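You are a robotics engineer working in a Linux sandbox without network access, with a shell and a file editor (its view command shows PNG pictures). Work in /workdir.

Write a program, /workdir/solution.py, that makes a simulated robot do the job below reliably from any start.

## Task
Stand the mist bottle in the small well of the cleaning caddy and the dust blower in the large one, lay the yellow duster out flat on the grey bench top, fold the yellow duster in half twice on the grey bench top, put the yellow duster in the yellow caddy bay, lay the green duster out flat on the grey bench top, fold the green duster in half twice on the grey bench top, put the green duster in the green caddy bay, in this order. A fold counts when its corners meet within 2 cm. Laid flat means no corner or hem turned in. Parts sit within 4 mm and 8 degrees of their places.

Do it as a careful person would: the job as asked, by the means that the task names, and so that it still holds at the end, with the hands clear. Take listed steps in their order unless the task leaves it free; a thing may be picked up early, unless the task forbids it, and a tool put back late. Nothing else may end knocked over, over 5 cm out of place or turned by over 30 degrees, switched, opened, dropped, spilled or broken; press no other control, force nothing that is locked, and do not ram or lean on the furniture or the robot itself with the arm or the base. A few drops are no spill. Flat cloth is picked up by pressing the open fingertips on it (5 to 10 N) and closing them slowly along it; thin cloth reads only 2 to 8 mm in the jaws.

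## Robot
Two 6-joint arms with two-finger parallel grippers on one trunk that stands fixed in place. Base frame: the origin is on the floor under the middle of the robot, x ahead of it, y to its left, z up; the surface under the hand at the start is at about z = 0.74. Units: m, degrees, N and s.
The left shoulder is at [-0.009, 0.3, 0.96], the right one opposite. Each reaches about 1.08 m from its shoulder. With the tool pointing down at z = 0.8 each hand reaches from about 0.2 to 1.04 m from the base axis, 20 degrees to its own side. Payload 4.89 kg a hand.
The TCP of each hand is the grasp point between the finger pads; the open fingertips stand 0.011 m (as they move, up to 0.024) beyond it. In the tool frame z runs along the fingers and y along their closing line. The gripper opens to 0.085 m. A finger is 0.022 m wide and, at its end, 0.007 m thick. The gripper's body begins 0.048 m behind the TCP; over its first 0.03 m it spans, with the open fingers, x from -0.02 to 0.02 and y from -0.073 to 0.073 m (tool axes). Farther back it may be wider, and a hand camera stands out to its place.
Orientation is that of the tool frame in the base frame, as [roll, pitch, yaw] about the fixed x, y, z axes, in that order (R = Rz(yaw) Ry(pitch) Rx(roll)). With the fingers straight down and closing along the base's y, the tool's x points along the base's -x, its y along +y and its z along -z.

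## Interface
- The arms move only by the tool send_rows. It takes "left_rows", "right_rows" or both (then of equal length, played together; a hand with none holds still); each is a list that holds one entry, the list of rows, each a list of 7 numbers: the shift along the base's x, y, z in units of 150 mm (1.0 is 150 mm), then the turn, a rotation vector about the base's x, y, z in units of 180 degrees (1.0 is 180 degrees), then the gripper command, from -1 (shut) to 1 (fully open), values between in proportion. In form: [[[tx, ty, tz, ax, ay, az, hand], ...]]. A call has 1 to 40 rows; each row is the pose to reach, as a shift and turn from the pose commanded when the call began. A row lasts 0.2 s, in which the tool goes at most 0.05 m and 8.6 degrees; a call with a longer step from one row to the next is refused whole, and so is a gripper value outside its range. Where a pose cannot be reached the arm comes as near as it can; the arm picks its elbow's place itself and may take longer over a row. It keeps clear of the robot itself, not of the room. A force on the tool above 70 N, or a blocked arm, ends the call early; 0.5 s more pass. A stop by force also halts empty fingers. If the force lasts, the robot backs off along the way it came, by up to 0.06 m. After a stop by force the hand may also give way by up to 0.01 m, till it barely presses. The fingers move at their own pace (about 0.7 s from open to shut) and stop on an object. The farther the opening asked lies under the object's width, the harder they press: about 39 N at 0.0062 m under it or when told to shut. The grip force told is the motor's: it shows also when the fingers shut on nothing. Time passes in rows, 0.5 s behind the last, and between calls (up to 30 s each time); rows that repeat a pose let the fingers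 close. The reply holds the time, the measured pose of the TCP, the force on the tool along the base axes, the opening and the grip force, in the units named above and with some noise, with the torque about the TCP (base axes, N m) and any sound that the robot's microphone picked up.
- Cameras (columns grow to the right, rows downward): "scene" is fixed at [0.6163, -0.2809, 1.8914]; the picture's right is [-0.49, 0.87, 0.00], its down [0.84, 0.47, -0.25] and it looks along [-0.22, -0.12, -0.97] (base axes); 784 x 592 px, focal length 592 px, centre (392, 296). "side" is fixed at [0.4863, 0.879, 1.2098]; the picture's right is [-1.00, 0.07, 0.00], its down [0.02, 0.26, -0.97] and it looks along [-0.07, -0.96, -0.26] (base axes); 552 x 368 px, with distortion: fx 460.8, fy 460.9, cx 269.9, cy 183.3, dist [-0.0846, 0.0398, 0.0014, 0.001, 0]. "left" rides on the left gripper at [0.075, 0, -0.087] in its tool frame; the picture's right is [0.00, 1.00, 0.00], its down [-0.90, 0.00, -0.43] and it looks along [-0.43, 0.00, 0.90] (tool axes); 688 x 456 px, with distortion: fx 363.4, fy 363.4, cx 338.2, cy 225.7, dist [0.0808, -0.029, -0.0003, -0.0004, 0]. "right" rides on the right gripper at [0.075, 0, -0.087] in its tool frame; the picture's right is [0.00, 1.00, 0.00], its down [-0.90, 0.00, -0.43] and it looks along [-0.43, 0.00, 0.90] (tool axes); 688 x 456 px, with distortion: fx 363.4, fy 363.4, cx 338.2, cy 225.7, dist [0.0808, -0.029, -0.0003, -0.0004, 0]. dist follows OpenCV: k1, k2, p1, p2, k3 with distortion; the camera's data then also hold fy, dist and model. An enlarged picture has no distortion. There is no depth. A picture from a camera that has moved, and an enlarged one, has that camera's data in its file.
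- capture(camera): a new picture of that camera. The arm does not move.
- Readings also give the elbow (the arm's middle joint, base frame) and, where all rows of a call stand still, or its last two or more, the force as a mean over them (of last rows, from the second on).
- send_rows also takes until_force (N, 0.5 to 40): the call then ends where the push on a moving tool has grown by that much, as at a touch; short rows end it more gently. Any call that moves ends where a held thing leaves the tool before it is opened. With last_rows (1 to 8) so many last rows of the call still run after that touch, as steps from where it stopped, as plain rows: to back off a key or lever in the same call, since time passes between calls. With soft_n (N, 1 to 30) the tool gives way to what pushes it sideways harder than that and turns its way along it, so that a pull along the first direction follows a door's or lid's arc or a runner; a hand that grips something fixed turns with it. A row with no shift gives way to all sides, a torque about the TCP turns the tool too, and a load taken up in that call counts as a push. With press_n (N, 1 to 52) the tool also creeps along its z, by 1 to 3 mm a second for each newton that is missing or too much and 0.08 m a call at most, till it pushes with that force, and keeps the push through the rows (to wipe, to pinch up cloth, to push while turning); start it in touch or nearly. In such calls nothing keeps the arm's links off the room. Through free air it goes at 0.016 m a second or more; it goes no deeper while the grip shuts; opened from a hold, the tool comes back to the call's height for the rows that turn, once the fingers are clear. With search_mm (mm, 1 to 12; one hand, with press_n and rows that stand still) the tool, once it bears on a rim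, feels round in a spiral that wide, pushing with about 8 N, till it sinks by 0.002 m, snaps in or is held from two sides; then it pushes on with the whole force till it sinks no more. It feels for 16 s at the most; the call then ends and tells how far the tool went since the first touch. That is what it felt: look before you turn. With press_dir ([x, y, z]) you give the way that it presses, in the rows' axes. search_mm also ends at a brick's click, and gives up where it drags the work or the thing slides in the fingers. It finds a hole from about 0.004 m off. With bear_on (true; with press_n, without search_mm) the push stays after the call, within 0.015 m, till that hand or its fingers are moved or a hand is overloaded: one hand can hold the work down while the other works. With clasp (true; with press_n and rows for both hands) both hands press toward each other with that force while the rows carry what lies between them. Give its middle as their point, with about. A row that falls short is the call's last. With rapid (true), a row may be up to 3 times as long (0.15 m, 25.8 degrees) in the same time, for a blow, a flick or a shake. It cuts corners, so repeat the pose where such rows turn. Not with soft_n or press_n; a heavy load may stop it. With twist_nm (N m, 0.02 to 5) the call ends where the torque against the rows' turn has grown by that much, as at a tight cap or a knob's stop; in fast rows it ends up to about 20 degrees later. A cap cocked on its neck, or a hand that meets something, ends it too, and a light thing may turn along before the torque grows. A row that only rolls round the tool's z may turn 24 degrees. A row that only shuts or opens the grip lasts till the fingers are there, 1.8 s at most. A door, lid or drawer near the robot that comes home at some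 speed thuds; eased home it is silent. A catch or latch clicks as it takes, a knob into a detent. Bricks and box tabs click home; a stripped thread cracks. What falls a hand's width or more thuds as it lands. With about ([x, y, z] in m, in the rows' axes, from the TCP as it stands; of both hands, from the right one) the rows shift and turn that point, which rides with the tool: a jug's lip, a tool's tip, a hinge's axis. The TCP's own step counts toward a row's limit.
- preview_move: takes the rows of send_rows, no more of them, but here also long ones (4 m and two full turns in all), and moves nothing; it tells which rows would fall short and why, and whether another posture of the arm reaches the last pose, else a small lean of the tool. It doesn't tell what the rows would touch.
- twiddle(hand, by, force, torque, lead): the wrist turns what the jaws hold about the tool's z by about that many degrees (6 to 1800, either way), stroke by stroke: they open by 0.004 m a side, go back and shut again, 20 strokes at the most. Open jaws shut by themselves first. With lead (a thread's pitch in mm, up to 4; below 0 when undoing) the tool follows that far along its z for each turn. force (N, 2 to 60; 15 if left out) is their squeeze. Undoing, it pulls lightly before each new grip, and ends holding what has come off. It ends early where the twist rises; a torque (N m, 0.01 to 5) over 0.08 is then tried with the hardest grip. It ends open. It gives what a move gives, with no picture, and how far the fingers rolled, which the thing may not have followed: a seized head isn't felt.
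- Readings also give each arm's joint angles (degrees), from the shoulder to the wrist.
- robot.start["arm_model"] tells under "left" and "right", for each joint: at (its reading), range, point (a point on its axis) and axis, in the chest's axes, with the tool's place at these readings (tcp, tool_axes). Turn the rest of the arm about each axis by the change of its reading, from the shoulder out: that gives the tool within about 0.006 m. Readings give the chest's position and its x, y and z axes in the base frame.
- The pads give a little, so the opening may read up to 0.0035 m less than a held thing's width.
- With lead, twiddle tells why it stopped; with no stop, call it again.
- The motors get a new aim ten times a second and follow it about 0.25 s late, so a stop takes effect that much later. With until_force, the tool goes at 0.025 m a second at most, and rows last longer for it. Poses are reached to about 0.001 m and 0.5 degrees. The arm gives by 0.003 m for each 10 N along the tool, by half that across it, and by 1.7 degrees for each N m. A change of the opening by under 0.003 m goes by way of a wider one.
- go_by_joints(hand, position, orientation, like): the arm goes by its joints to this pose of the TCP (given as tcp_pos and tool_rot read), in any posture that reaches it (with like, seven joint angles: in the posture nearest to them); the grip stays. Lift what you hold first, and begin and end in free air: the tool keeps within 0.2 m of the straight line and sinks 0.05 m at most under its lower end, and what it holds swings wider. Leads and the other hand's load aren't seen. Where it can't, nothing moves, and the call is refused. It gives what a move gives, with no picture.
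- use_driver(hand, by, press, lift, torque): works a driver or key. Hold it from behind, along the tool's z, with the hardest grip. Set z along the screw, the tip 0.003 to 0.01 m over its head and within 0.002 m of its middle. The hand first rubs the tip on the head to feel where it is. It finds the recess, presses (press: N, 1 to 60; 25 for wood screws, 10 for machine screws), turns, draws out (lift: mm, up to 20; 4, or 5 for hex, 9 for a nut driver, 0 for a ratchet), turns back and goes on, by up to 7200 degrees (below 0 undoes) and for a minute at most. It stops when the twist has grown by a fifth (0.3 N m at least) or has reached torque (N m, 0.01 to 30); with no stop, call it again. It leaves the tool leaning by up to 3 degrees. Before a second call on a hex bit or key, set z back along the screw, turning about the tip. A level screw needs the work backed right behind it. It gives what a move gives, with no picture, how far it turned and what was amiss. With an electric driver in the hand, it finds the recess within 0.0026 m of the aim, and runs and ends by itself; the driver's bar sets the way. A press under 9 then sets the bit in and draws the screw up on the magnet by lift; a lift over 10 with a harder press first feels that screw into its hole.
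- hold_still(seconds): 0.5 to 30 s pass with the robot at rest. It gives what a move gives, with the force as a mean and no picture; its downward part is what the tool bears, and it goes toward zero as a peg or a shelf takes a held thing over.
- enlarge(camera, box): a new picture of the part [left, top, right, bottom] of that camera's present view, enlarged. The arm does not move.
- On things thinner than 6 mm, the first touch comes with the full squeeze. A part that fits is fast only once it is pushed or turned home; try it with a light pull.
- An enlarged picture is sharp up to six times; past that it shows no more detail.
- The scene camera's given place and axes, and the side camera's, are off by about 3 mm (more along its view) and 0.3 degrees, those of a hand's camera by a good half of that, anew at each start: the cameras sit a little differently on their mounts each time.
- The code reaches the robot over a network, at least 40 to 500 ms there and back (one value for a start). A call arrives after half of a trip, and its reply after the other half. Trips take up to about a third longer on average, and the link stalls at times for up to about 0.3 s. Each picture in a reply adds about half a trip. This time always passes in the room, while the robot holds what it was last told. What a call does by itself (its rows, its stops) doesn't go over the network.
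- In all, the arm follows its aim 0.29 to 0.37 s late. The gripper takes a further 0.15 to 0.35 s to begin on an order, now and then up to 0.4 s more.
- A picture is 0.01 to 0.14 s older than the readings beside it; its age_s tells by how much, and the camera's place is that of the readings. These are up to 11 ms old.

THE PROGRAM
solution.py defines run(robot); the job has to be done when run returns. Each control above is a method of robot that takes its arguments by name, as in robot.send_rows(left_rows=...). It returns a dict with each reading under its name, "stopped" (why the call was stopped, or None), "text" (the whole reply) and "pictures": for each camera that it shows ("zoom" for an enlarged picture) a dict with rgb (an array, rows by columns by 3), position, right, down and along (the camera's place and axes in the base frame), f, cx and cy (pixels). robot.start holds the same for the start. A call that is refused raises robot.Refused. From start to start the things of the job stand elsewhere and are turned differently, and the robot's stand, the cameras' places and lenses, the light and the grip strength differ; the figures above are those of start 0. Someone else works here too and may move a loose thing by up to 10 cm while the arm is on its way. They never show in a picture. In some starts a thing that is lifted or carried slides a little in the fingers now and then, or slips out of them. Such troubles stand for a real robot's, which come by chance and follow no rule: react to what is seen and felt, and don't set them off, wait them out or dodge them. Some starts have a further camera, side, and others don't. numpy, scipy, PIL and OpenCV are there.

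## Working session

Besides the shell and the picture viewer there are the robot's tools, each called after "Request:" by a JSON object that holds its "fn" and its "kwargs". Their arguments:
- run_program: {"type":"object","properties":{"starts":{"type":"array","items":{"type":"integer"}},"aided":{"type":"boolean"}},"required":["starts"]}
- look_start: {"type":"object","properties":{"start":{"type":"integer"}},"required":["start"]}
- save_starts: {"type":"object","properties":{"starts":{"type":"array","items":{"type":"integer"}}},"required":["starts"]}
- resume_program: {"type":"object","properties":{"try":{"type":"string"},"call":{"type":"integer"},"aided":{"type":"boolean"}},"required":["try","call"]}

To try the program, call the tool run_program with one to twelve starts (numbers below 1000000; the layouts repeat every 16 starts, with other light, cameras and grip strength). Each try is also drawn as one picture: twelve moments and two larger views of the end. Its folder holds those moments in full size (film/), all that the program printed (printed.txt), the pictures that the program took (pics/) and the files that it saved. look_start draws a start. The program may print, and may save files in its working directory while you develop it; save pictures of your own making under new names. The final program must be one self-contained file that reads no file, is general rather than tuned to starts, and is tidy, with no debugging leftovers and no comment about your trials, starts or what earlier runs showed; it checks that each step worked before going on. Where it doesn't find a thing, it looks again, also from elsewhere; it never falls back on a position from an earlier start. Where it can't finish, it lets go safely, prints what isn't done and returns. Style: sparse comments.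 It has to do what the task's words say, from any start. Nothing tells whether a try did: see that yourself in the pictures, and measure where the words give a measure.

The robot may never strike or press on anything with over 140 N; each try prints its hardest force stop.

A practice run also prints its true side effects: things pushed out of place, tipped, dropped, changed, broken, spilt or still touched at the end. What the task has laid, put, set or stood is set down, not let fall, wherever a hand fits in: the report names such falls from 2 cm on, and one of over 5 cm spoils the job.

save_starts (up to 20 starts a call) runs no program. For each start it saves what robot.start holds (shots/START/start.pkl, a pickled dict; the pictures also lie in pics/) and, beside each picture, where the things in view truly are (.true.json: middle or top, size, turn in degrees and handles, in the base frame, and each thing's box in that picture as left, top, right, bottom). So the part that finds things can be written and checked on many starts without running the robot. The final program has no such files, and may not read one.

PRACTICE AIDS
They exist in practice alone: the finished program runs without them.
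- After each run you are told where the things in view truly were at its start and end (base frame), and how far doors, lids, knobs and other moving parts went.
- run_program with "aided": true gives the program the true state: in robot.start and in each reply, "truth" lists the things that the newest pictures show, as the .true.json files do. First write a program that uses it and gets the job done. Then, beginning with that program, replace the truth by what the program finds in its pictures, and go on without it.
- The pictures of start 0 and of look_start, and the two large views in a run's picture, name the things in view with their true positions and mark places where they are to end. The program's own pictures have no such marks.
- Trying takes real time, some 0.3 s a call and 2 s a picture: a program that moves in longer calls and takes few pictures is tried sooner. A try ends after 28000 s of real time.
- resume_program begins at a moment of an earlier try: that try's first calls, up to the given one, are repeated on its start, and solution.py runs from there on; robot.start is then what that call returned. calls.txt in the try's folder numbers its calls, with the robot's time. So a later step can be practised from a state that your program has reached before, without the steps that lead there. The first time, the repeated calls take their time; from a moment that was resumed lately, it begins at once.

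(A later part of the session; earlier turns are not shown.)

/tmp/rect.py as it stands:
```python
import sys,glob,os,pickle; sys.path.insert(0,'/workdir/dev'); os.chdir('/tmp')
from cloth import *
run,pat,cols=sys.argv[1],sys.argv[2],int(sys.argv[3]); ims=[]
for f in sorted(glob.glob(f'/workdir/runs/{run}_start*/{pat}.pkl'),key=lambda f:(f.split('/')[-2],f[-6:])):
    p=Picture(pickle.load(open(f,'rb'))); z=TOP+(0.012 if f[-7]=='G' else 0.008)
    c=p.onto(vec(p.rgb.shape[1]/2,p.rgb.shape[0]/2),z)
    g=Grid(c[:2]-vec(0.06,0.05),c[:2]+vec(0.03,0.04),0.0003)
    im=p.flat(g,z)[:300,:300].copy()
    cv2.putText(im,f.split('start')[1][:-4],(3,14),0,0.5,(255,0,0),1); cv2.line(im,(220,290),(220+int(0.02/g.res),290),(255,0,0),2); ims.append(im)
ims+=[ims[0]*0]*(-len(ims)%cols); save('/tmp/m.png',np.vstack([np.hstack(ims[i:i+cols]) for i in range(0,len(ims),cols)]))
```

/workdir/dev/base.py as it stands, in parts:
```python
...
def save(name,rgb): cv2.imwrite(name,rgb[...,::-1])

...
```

```bash
cd /workdir; ls runs/030_start352; for s in 352 354 355 366 358 361 368 370 371 382 372 381; do echo == $s; grep -E "FOLD|CATCH|laid|RELAY|REDO|MISHAP|noview|Error|look" runs/030_start$s/printed.txt | cut -c1-150 | tail -25 | grep -vE "^.{0,8}laid (left|right)" | head -0; done; python3 dev/story.py 030 | cut -c1-900
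```

```text
D01hung.pkl
D01hung.png
D02laid0.pkl
D02laid0.png
D03laid26.pkl
D03laid26.png
D04laid36.pkl
D04laid36.png
D05open.pkl
D05open.png
D06free.pkl
D06free.png
D07pinch25.pkl
D07pinch25.png
D08hung.pkl
D08hung.png
D09laid.pkl
D09laid.png
D10open.pkl
D10open.png
D11free.pkl
D11free.png
F16.pkl
F16.png
F17.pkl
F17.png
L01.pkl
L01.png
L02.pkl
L02.png
L03.pkl
L03.png
L04.pkl
L04.png
L05.pkl
L05.png
L06.pkl
L06.png
L07.pkl
L07.png
L08.pkl
L08.png
L09.pkl
L09.png
L10.pkl
L10.png
L11.pkl
L11.png
L12.pkl
L12.png
L13.pkl
L13.png
L14.pkl
L14.png
L15.pkl
L15.png
L16.pkl
L16.png
L17.pkl
L17.png
calls.txt
film
film.png
log.txt
pics
printed.txt
solution.py
== 352
== 354
== 355
== 366
== 358
== 361
== 368
== 370
== 371
== 382
== 372
== 381
352 [459|1831|c222] STEPyellow [01:0.20] T [02:0.24] l M(the cloth is not in) [03:0.25] 19- [04:0.75] 21- [05:0.94] d [06:0.96] d [07:0.97] d [08:0.95] 20- [09:0.96] d TIGHT [10:0.97] d [11:0.97] d [12:0.97] 20- [13:0.97] d [14:0.98] tilt30 FOLD1 [15:0.50 g2] tilt26 FOLD2(0.042,0.026,14) C2.9/2.8 [16:0.26 g16] R25N9 [17:0.27 g49]
354 [295|1667|c150] STEPyellow [01:0.20] T [02:0.18] l 19+ [03:0.55] 20- [04:0.95] d [05:0.99] tilt30 FOLD1 [06:0.50 g5] tilt26 FOLD2(0.042,0.026,22) C2.6/3.2 C3.3/3.2 [07:0.26 g37] R36N9 [08:0.26 g50]
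355 [385|1799|c196] STEPyellow [01:0.20] T [02:0.29] l 21- [03:0.45] 17+ [04:0.88] d [05:0.97] d d [06:0.99] tilt30 FOLD1 [07:0.50 g8] tilt26 FOLD2(0.042,0.026,22) C2.4/3.1 C2.4/2.3 C2.3/2.5 [08:0.25 g14] R25N16 [09:0.25 g23] R52N16 [10:0.26 g45] R36N16 [11:0.24 g21]
358 [315|1594|c175] STEPyellow [01:0.20] T [02:0.32] 28- [03:0.51] 19+ [04:0.98] d [05:1.01] tilt30 FOLD1 [06:0.51 g8] tilt26 FOLD2(0.042,0.026,22) C4.1/3.0 [07:0.25 g12] R25N9 [08:0.25 g15] R52N9 [09:0.24 g6] R36N9 [10:0.23 g6]
361 [356|1720|c182] STEPyellow [01:0.20] T [02:0.21] l 20+ [03:0.61] 22- [04:0.87] 20+ [05:0.98] d [06:1.00] tilt30 FOLD1 [07:0.51 g9] tilt18 FOLD2(0.042,0.026,14) C2.8/3.5 [08:0.27 g37] R25N16 [09:0.24 g8] R52N16 [10:0.24 g13] R36N16 [11:0.25 g31]
366 [450|1967|c211] STEPyellow [01:0.20] M(the cloth is not in) [02:0.21] M(the cloth is not in) [03:0.23] T [04:0.21] 15- [05:0.28] l 23+ [06:0.38] 20- [07:0.39] l 21+ [08:0.88] d d [09:0.88] d cannot [10:0.89] 19- [11:0.93] d d [12:1.00] tilt30 FOLD1 [13:0.51 g11] tilt26 FOLD2(0.042,0.026,22) C3.1/3.2 [14:0.26 g28]
368 [423|1932|c209] STEPyellow [01:0.21] T [02:0.55] 16+ [03:0.72] 13- [04:0.78] 20- [05:0.94] 20- [06:0.96] tilt30 FOLD1 [07:0.50 g4] tilt26 FOLD2(0.032,0.026,22) C2.3/1.3 C2.4/2.8 C3.1/2.8 [08:0.27 g42] R36N9 [09:0.26 g32] R25N9 [10:0.24 g19] R52N9 [11:0.25 g29]
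370 [434|1884|c194] STEPyellow [01:0.21] M(the cloth is not in) [02:0.22] T [03:0.35] 8- [04:0.49] 22- [05:0.98] d [06:0.99] tilt30 FOLD1 [07:0.51 g4] tilt26 FOLD2(0.032,0.026,14) C2.2/1.9 C2.9/3.1 [08:0.26 g26] R52N9 [09:0.25 g18] R36N9 [10:0.26 g26] R25N9 [11:0.26 g31]
371 [270|1496|c136] STEPyellow [01:0.20] T [02:0.36] 18+ [03:0.40] l 19- [04:0.89] d d [05:0.96] tilt30 FOLD1 [06:0.52 g21] tilt26 FOLD2(0.032,0.026,14) C1.5/1.9 C2.4/2.1 C2.4/3.3 [07:0.30 g64]
372 [385|1786|c177] STEPyellow [01:0.21] T [02:0.22] l 25- [03:0.28] l 21- [04:0.29] l 24- [05:0.26] l T [06:0.42] 13+ [07:0.65] 8+ [08:0.70] 18- [09:0.88] d d [10:0.89] d [11:0.87] d [12:0.84] 19- CRASH
381 [332|1672|c160] STEPyellow [01:0.20] T [02:0.21] l 30+ TIGHT [03:0.29] l 15- [04:0.70] 24- [05:0.95] d [06:0.97] tilt30 FOLD1 [07:0.50 g10] tilt26 FOLD2(0.032,0.026,22) C1.4/2.5 C1.9/3.1 C3.1/2.9 [08:0.25 g21] R25N16 [09:0.20]
382 [286|1353|c139] STEPyellow [01:0.20] T [02:0.24] l 33+ [03:0.49] 14- [04:0.47] l 19- [05:0.83] 21+ [06:0.90] d d [07:0.95] d [08:0.98] tilt30 FOLD1 [09:0.49 g1] tilt26 FOLD2(0.032,0.026,14) C3.6/1.0 M(stopped in row 7 (righ) T
```

```bash
cd /workdir; cat > /tmp/D.py <<'E'
import sys,glob,os
from PIL import Image,ImageDraw
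run=sys.argv[1]; cols=int(sys.argv[2]); w=int(sys.argv[3]); fs=[]
for a in sys.argv[4:]:
    s,pat=a.split(':')
    for p in pat.split(','): fs+=sorted(glob.glob(f'runs/{run}_start{s}/{p}.png'))
ims=[]
for f in fs:
    im=Image.open(f).convert('RGB'); im=im.resize((w,int(w*im.height/im.width))); ImageDraw.Draw(im).text((4,4),f.split('start')[1],fill=(255,0,0)); ims.append(im)
h=max(i.height for i in ims); M=Image.new('RGB',(cols*w,h*((len(ims)+cols-1)//cols)))
for i,im in enumerate(ims): M.paste(im,(i%cols*w,i//cols*h))
M.save('/tmp/m.png')
E
python3 /tmp/D.py 030 3 520 '352:D0[1-6]*' '354:D0[1-6]*'
```

```text
(no output)
```

View /tmp/m.png

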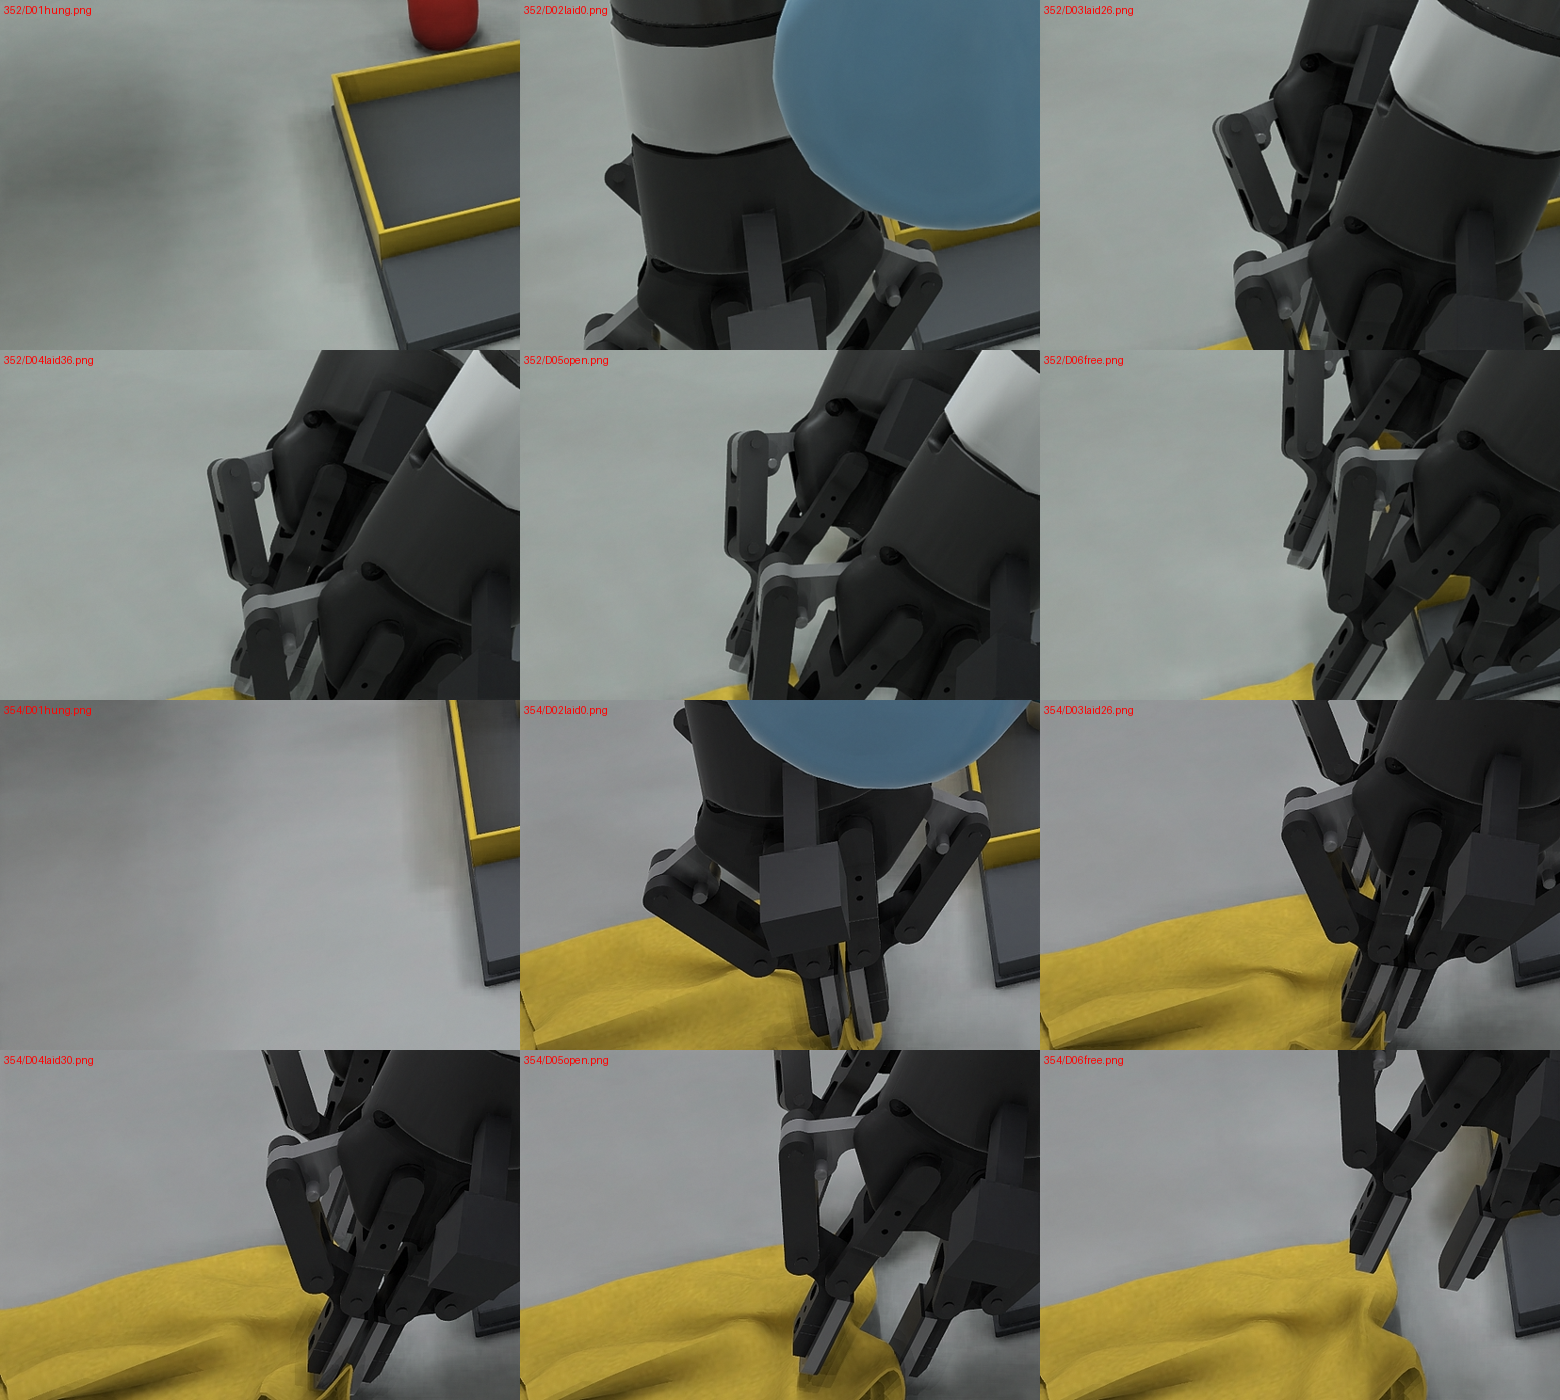

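```bash
cd /workdir; python3 /tmp/D.py 030 4 400 '355:D01*,D06*' '366:D01*,D06*' '358:D01*,D06*' '361:D01*,D06*' '368:D01*,D06*' '370:D01*,D06*' '371:D01*,D06*' '381:D01*,D06*' '382:D01*,D06*'; cp /tmp/m.png /tmp/m1.png; python3 /tmp/rect.py 030 'F*' 6
```

```text
(no output)
```

View /tmp/m1.png

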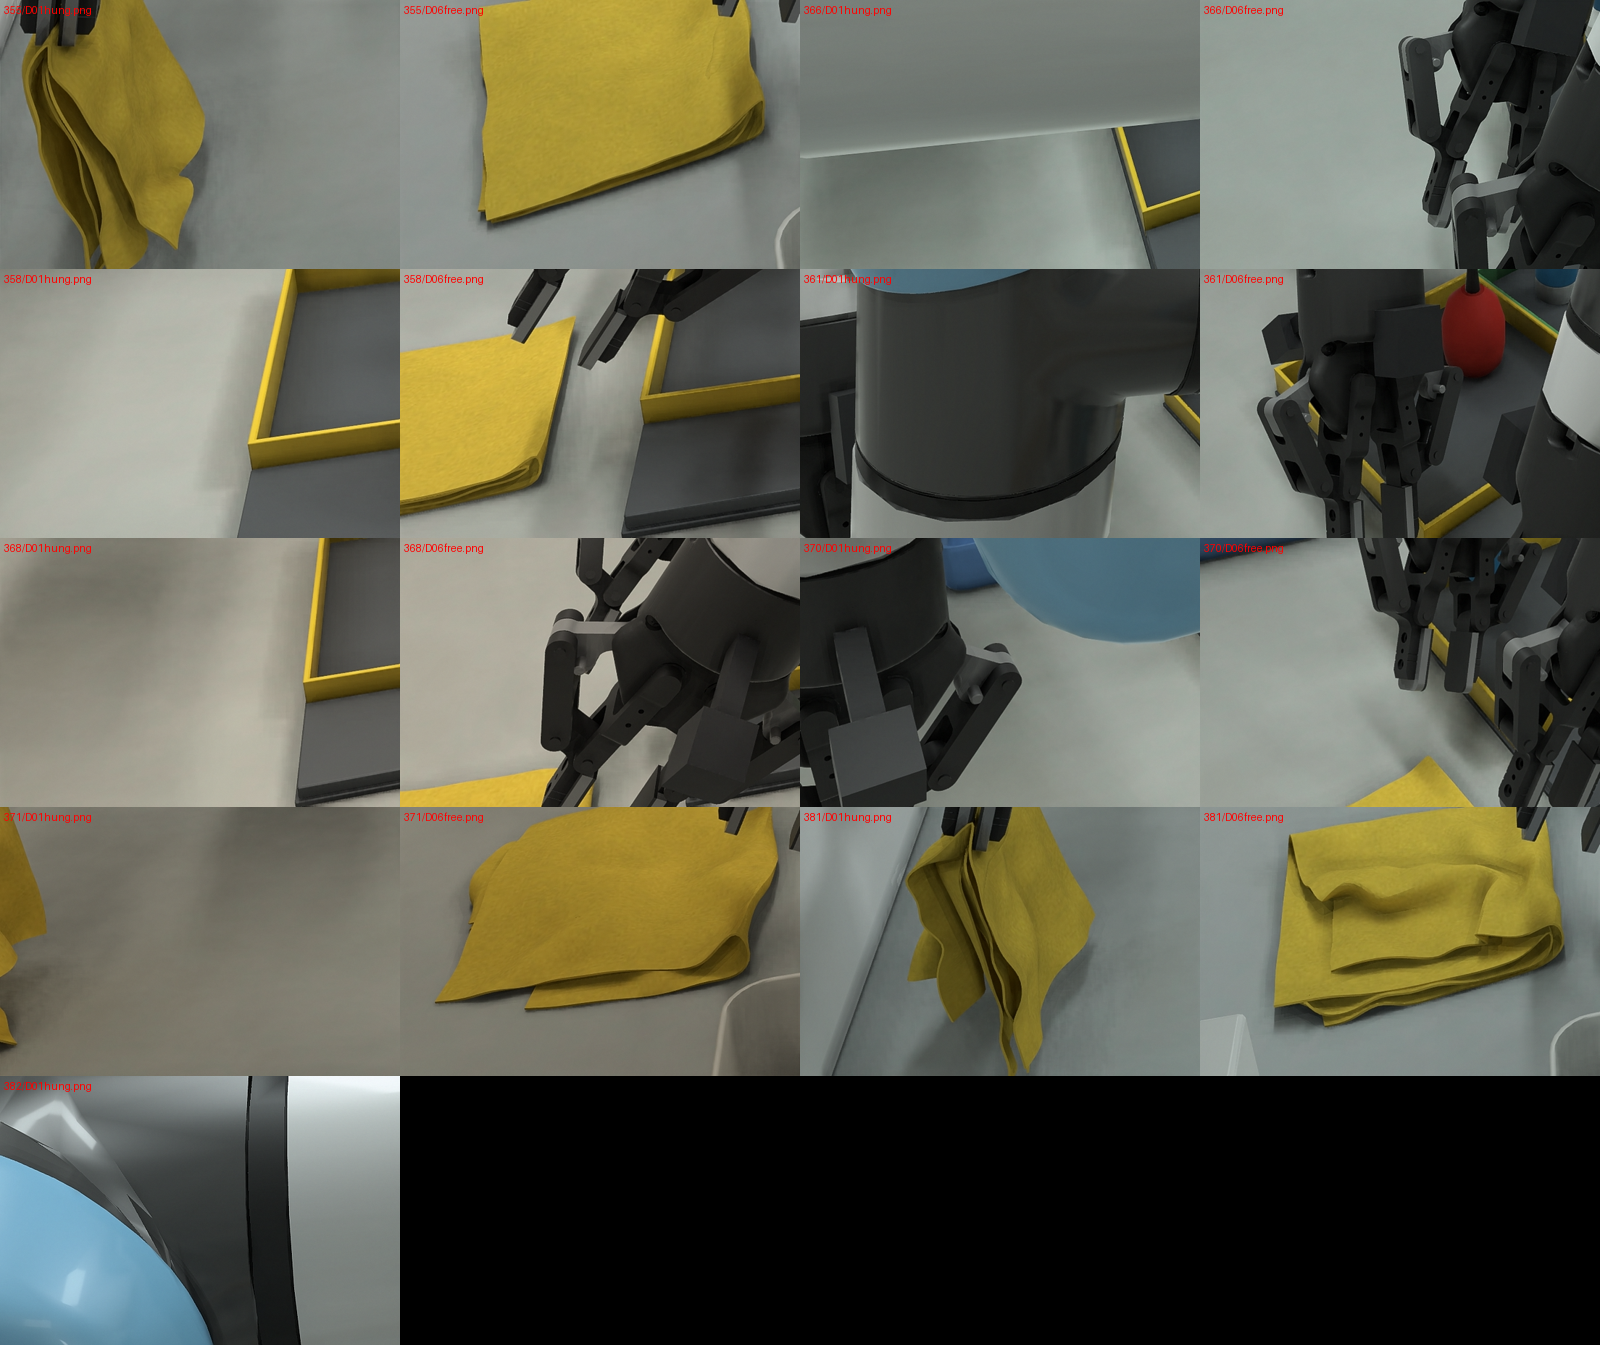

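View /tmp/m.png

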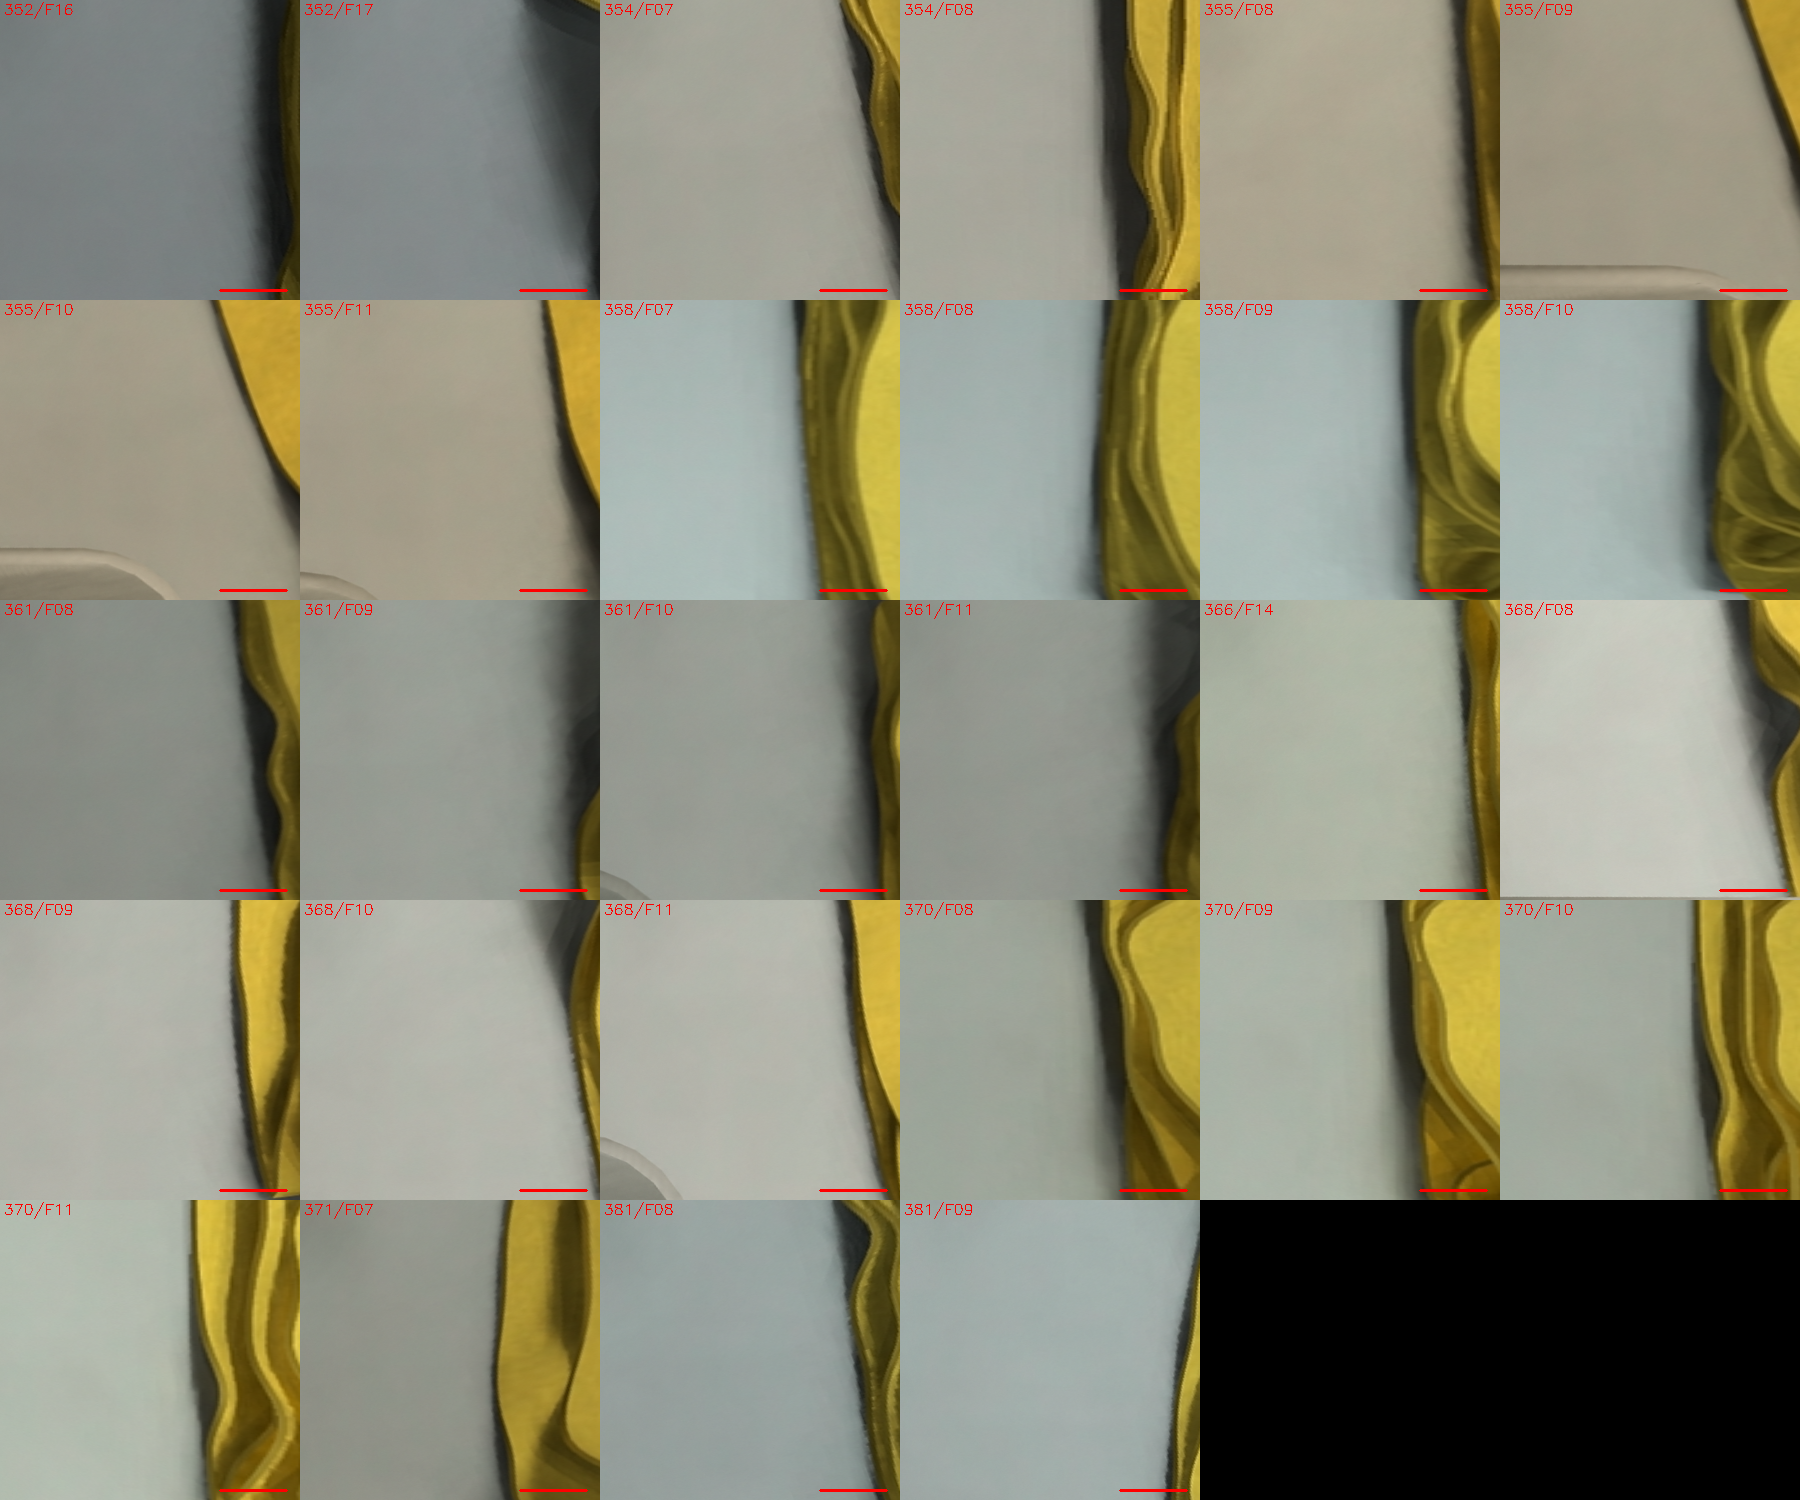

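```bash
cd /workdir; python3 /tmp/D.py 030 4 490 '352:F*' '354:F*' '355:F*' '358:F*' '361:F*' ; cp /tmp/m.png /tmp/m1.png;  python3 /tmp/D.py 030 4 490 '368:F*' '370:F*' '366:F*' '371:F*' '381:F*'
```

```text
(no output)
```

View /tmp/m1.png

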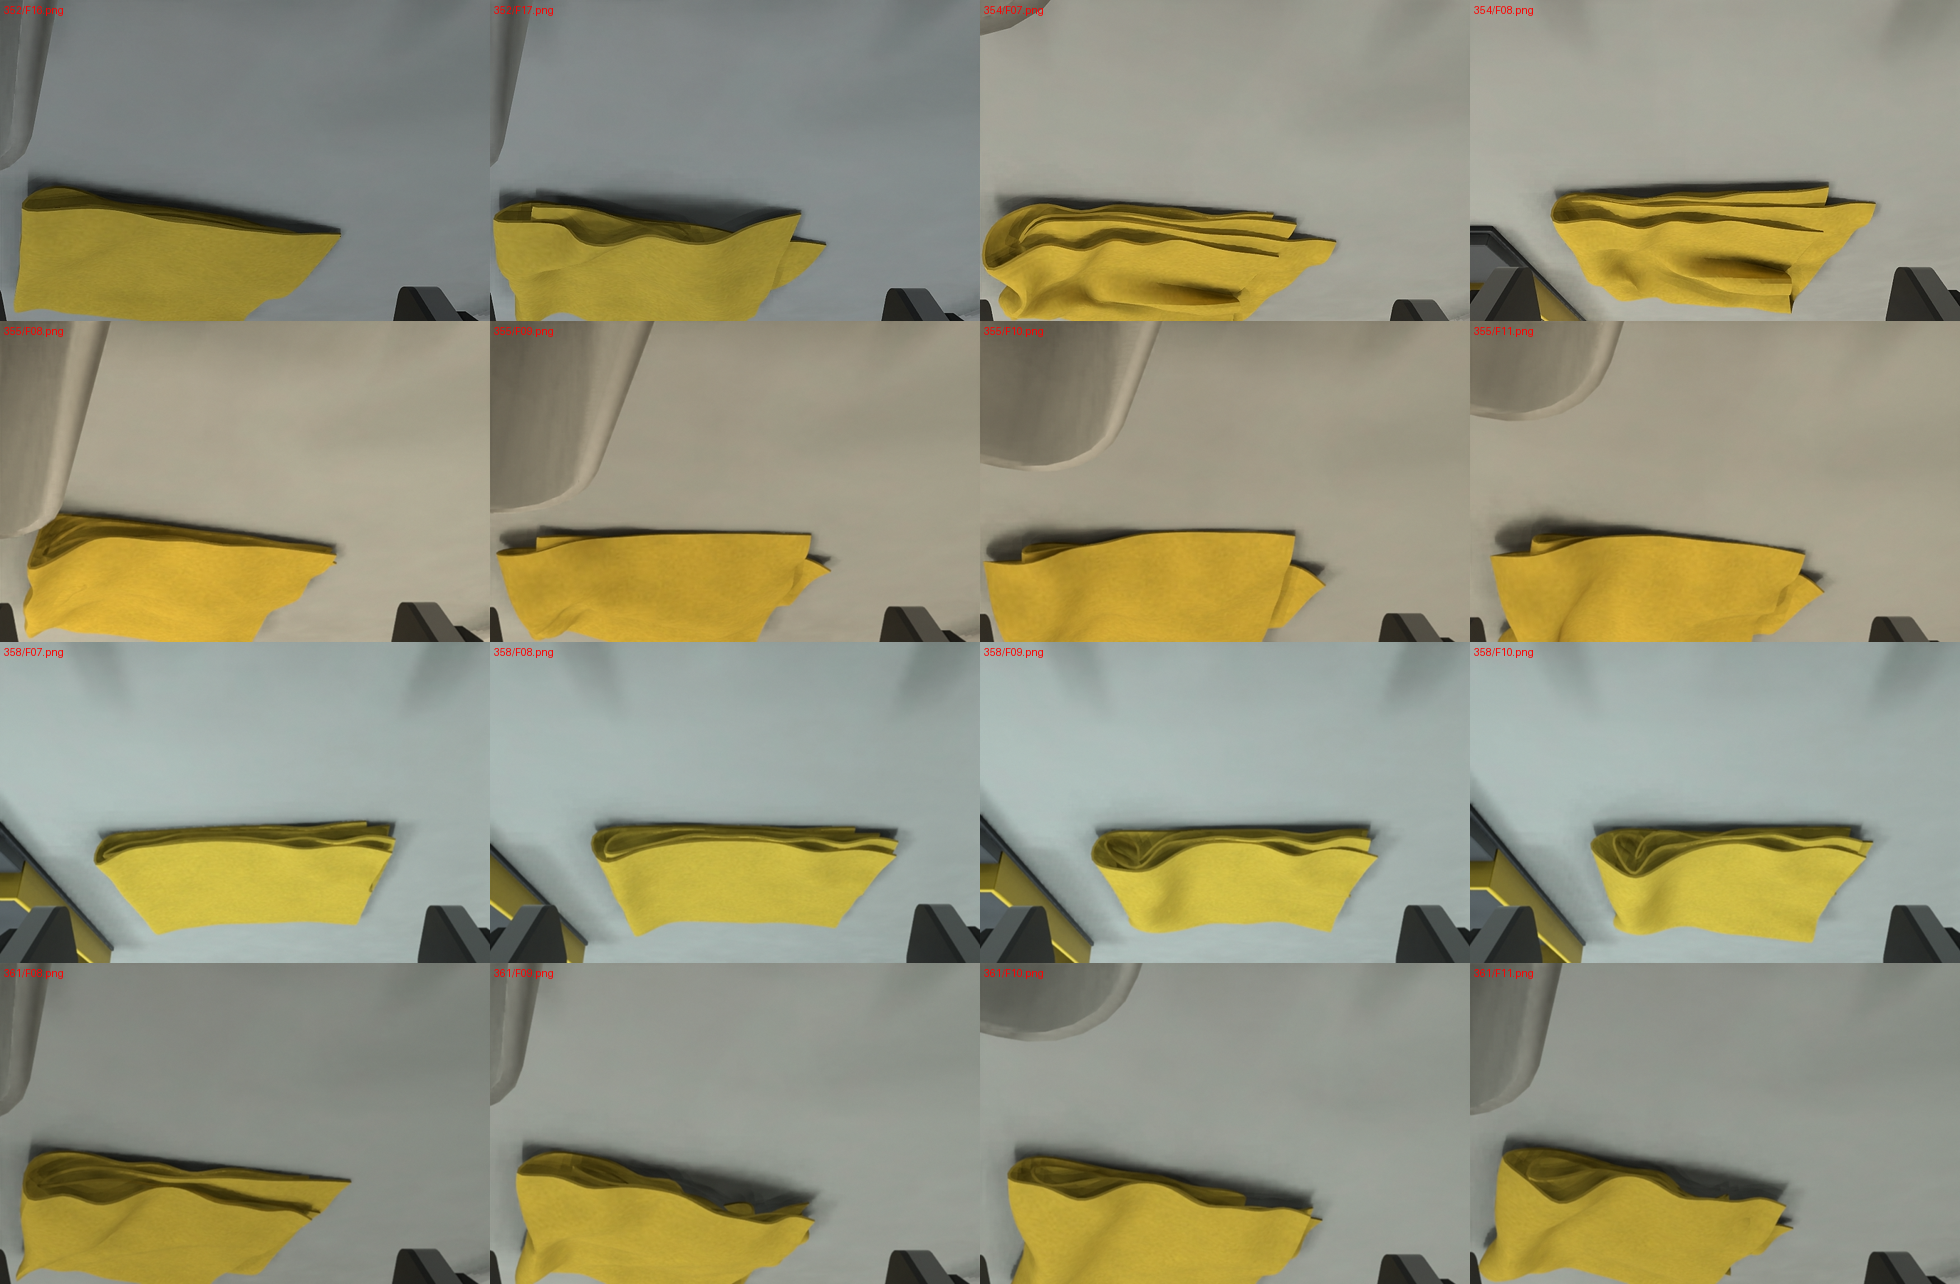

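View /tmp/m.png

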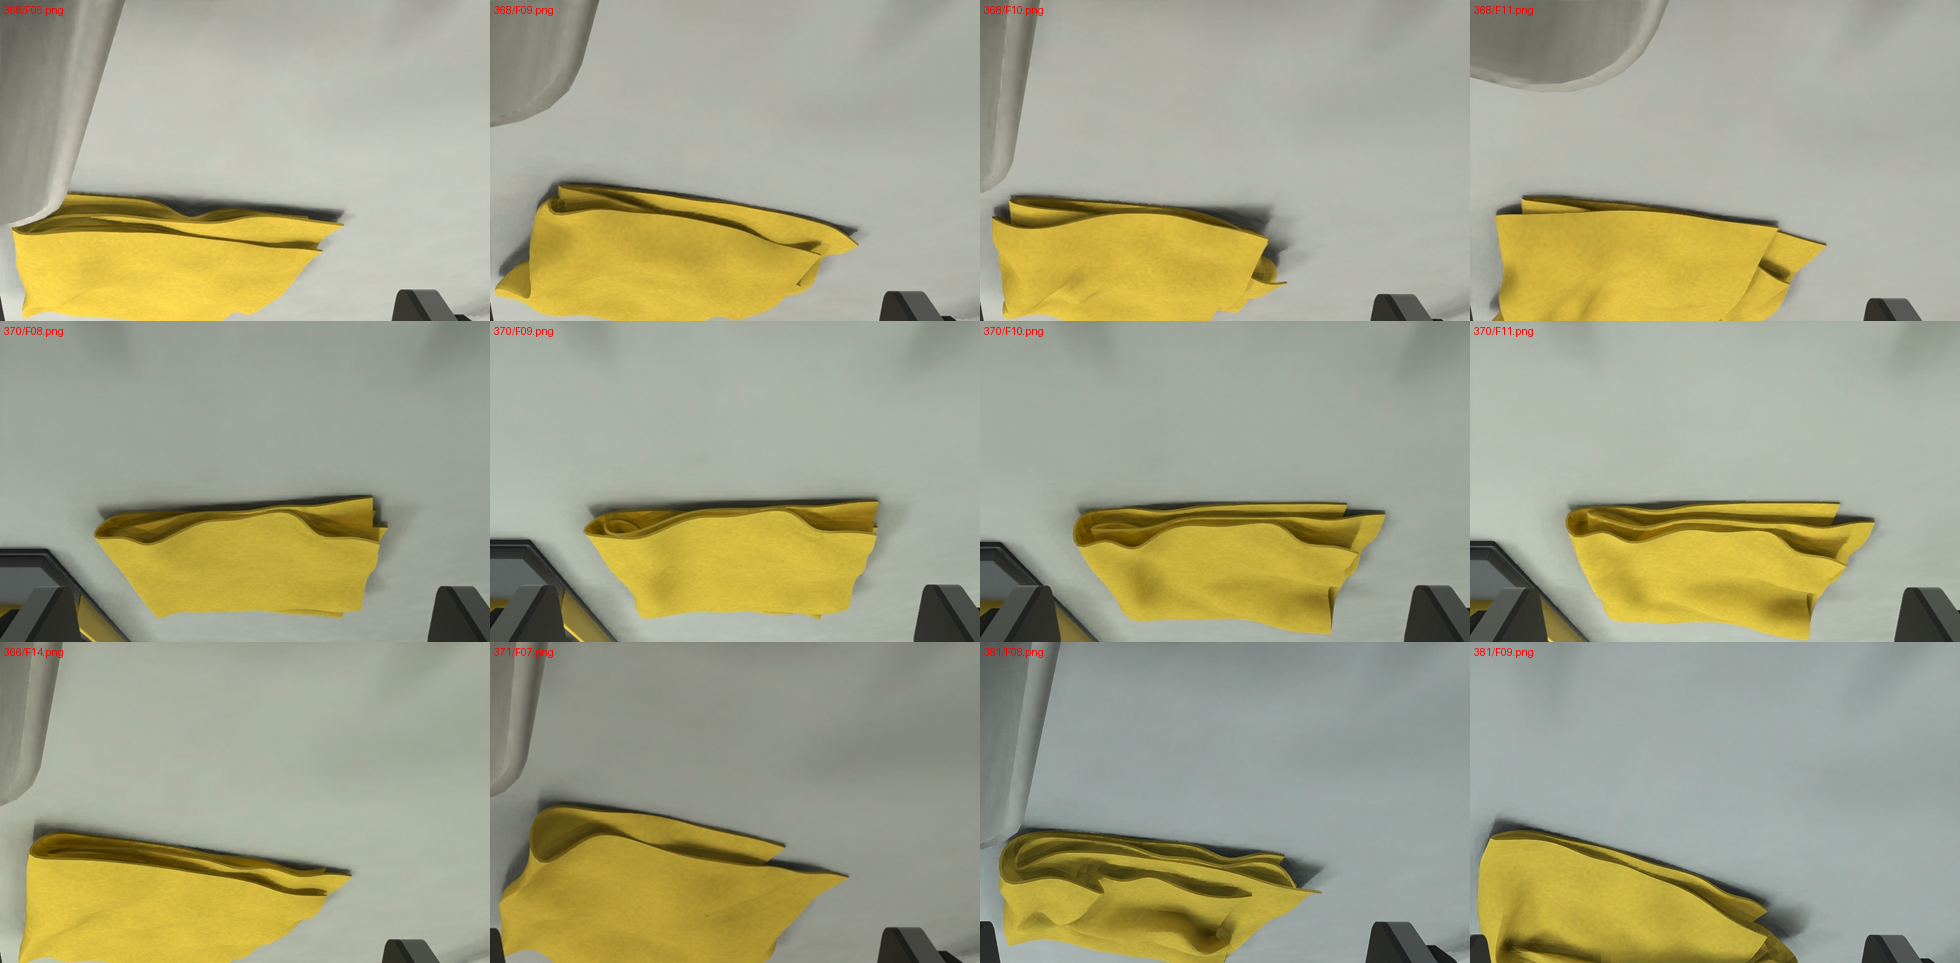

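```bash
cd /workdir; python3 /tmp/D.py 030 4 490 '355:D0*,D1[0-6]*' ; cp /tmp/m.png /tmp/m1.png;  python3 /tmp/D.py 030 4 490 '381:D*' '371:D0[2-6]*'
```

```text
(no output)
```

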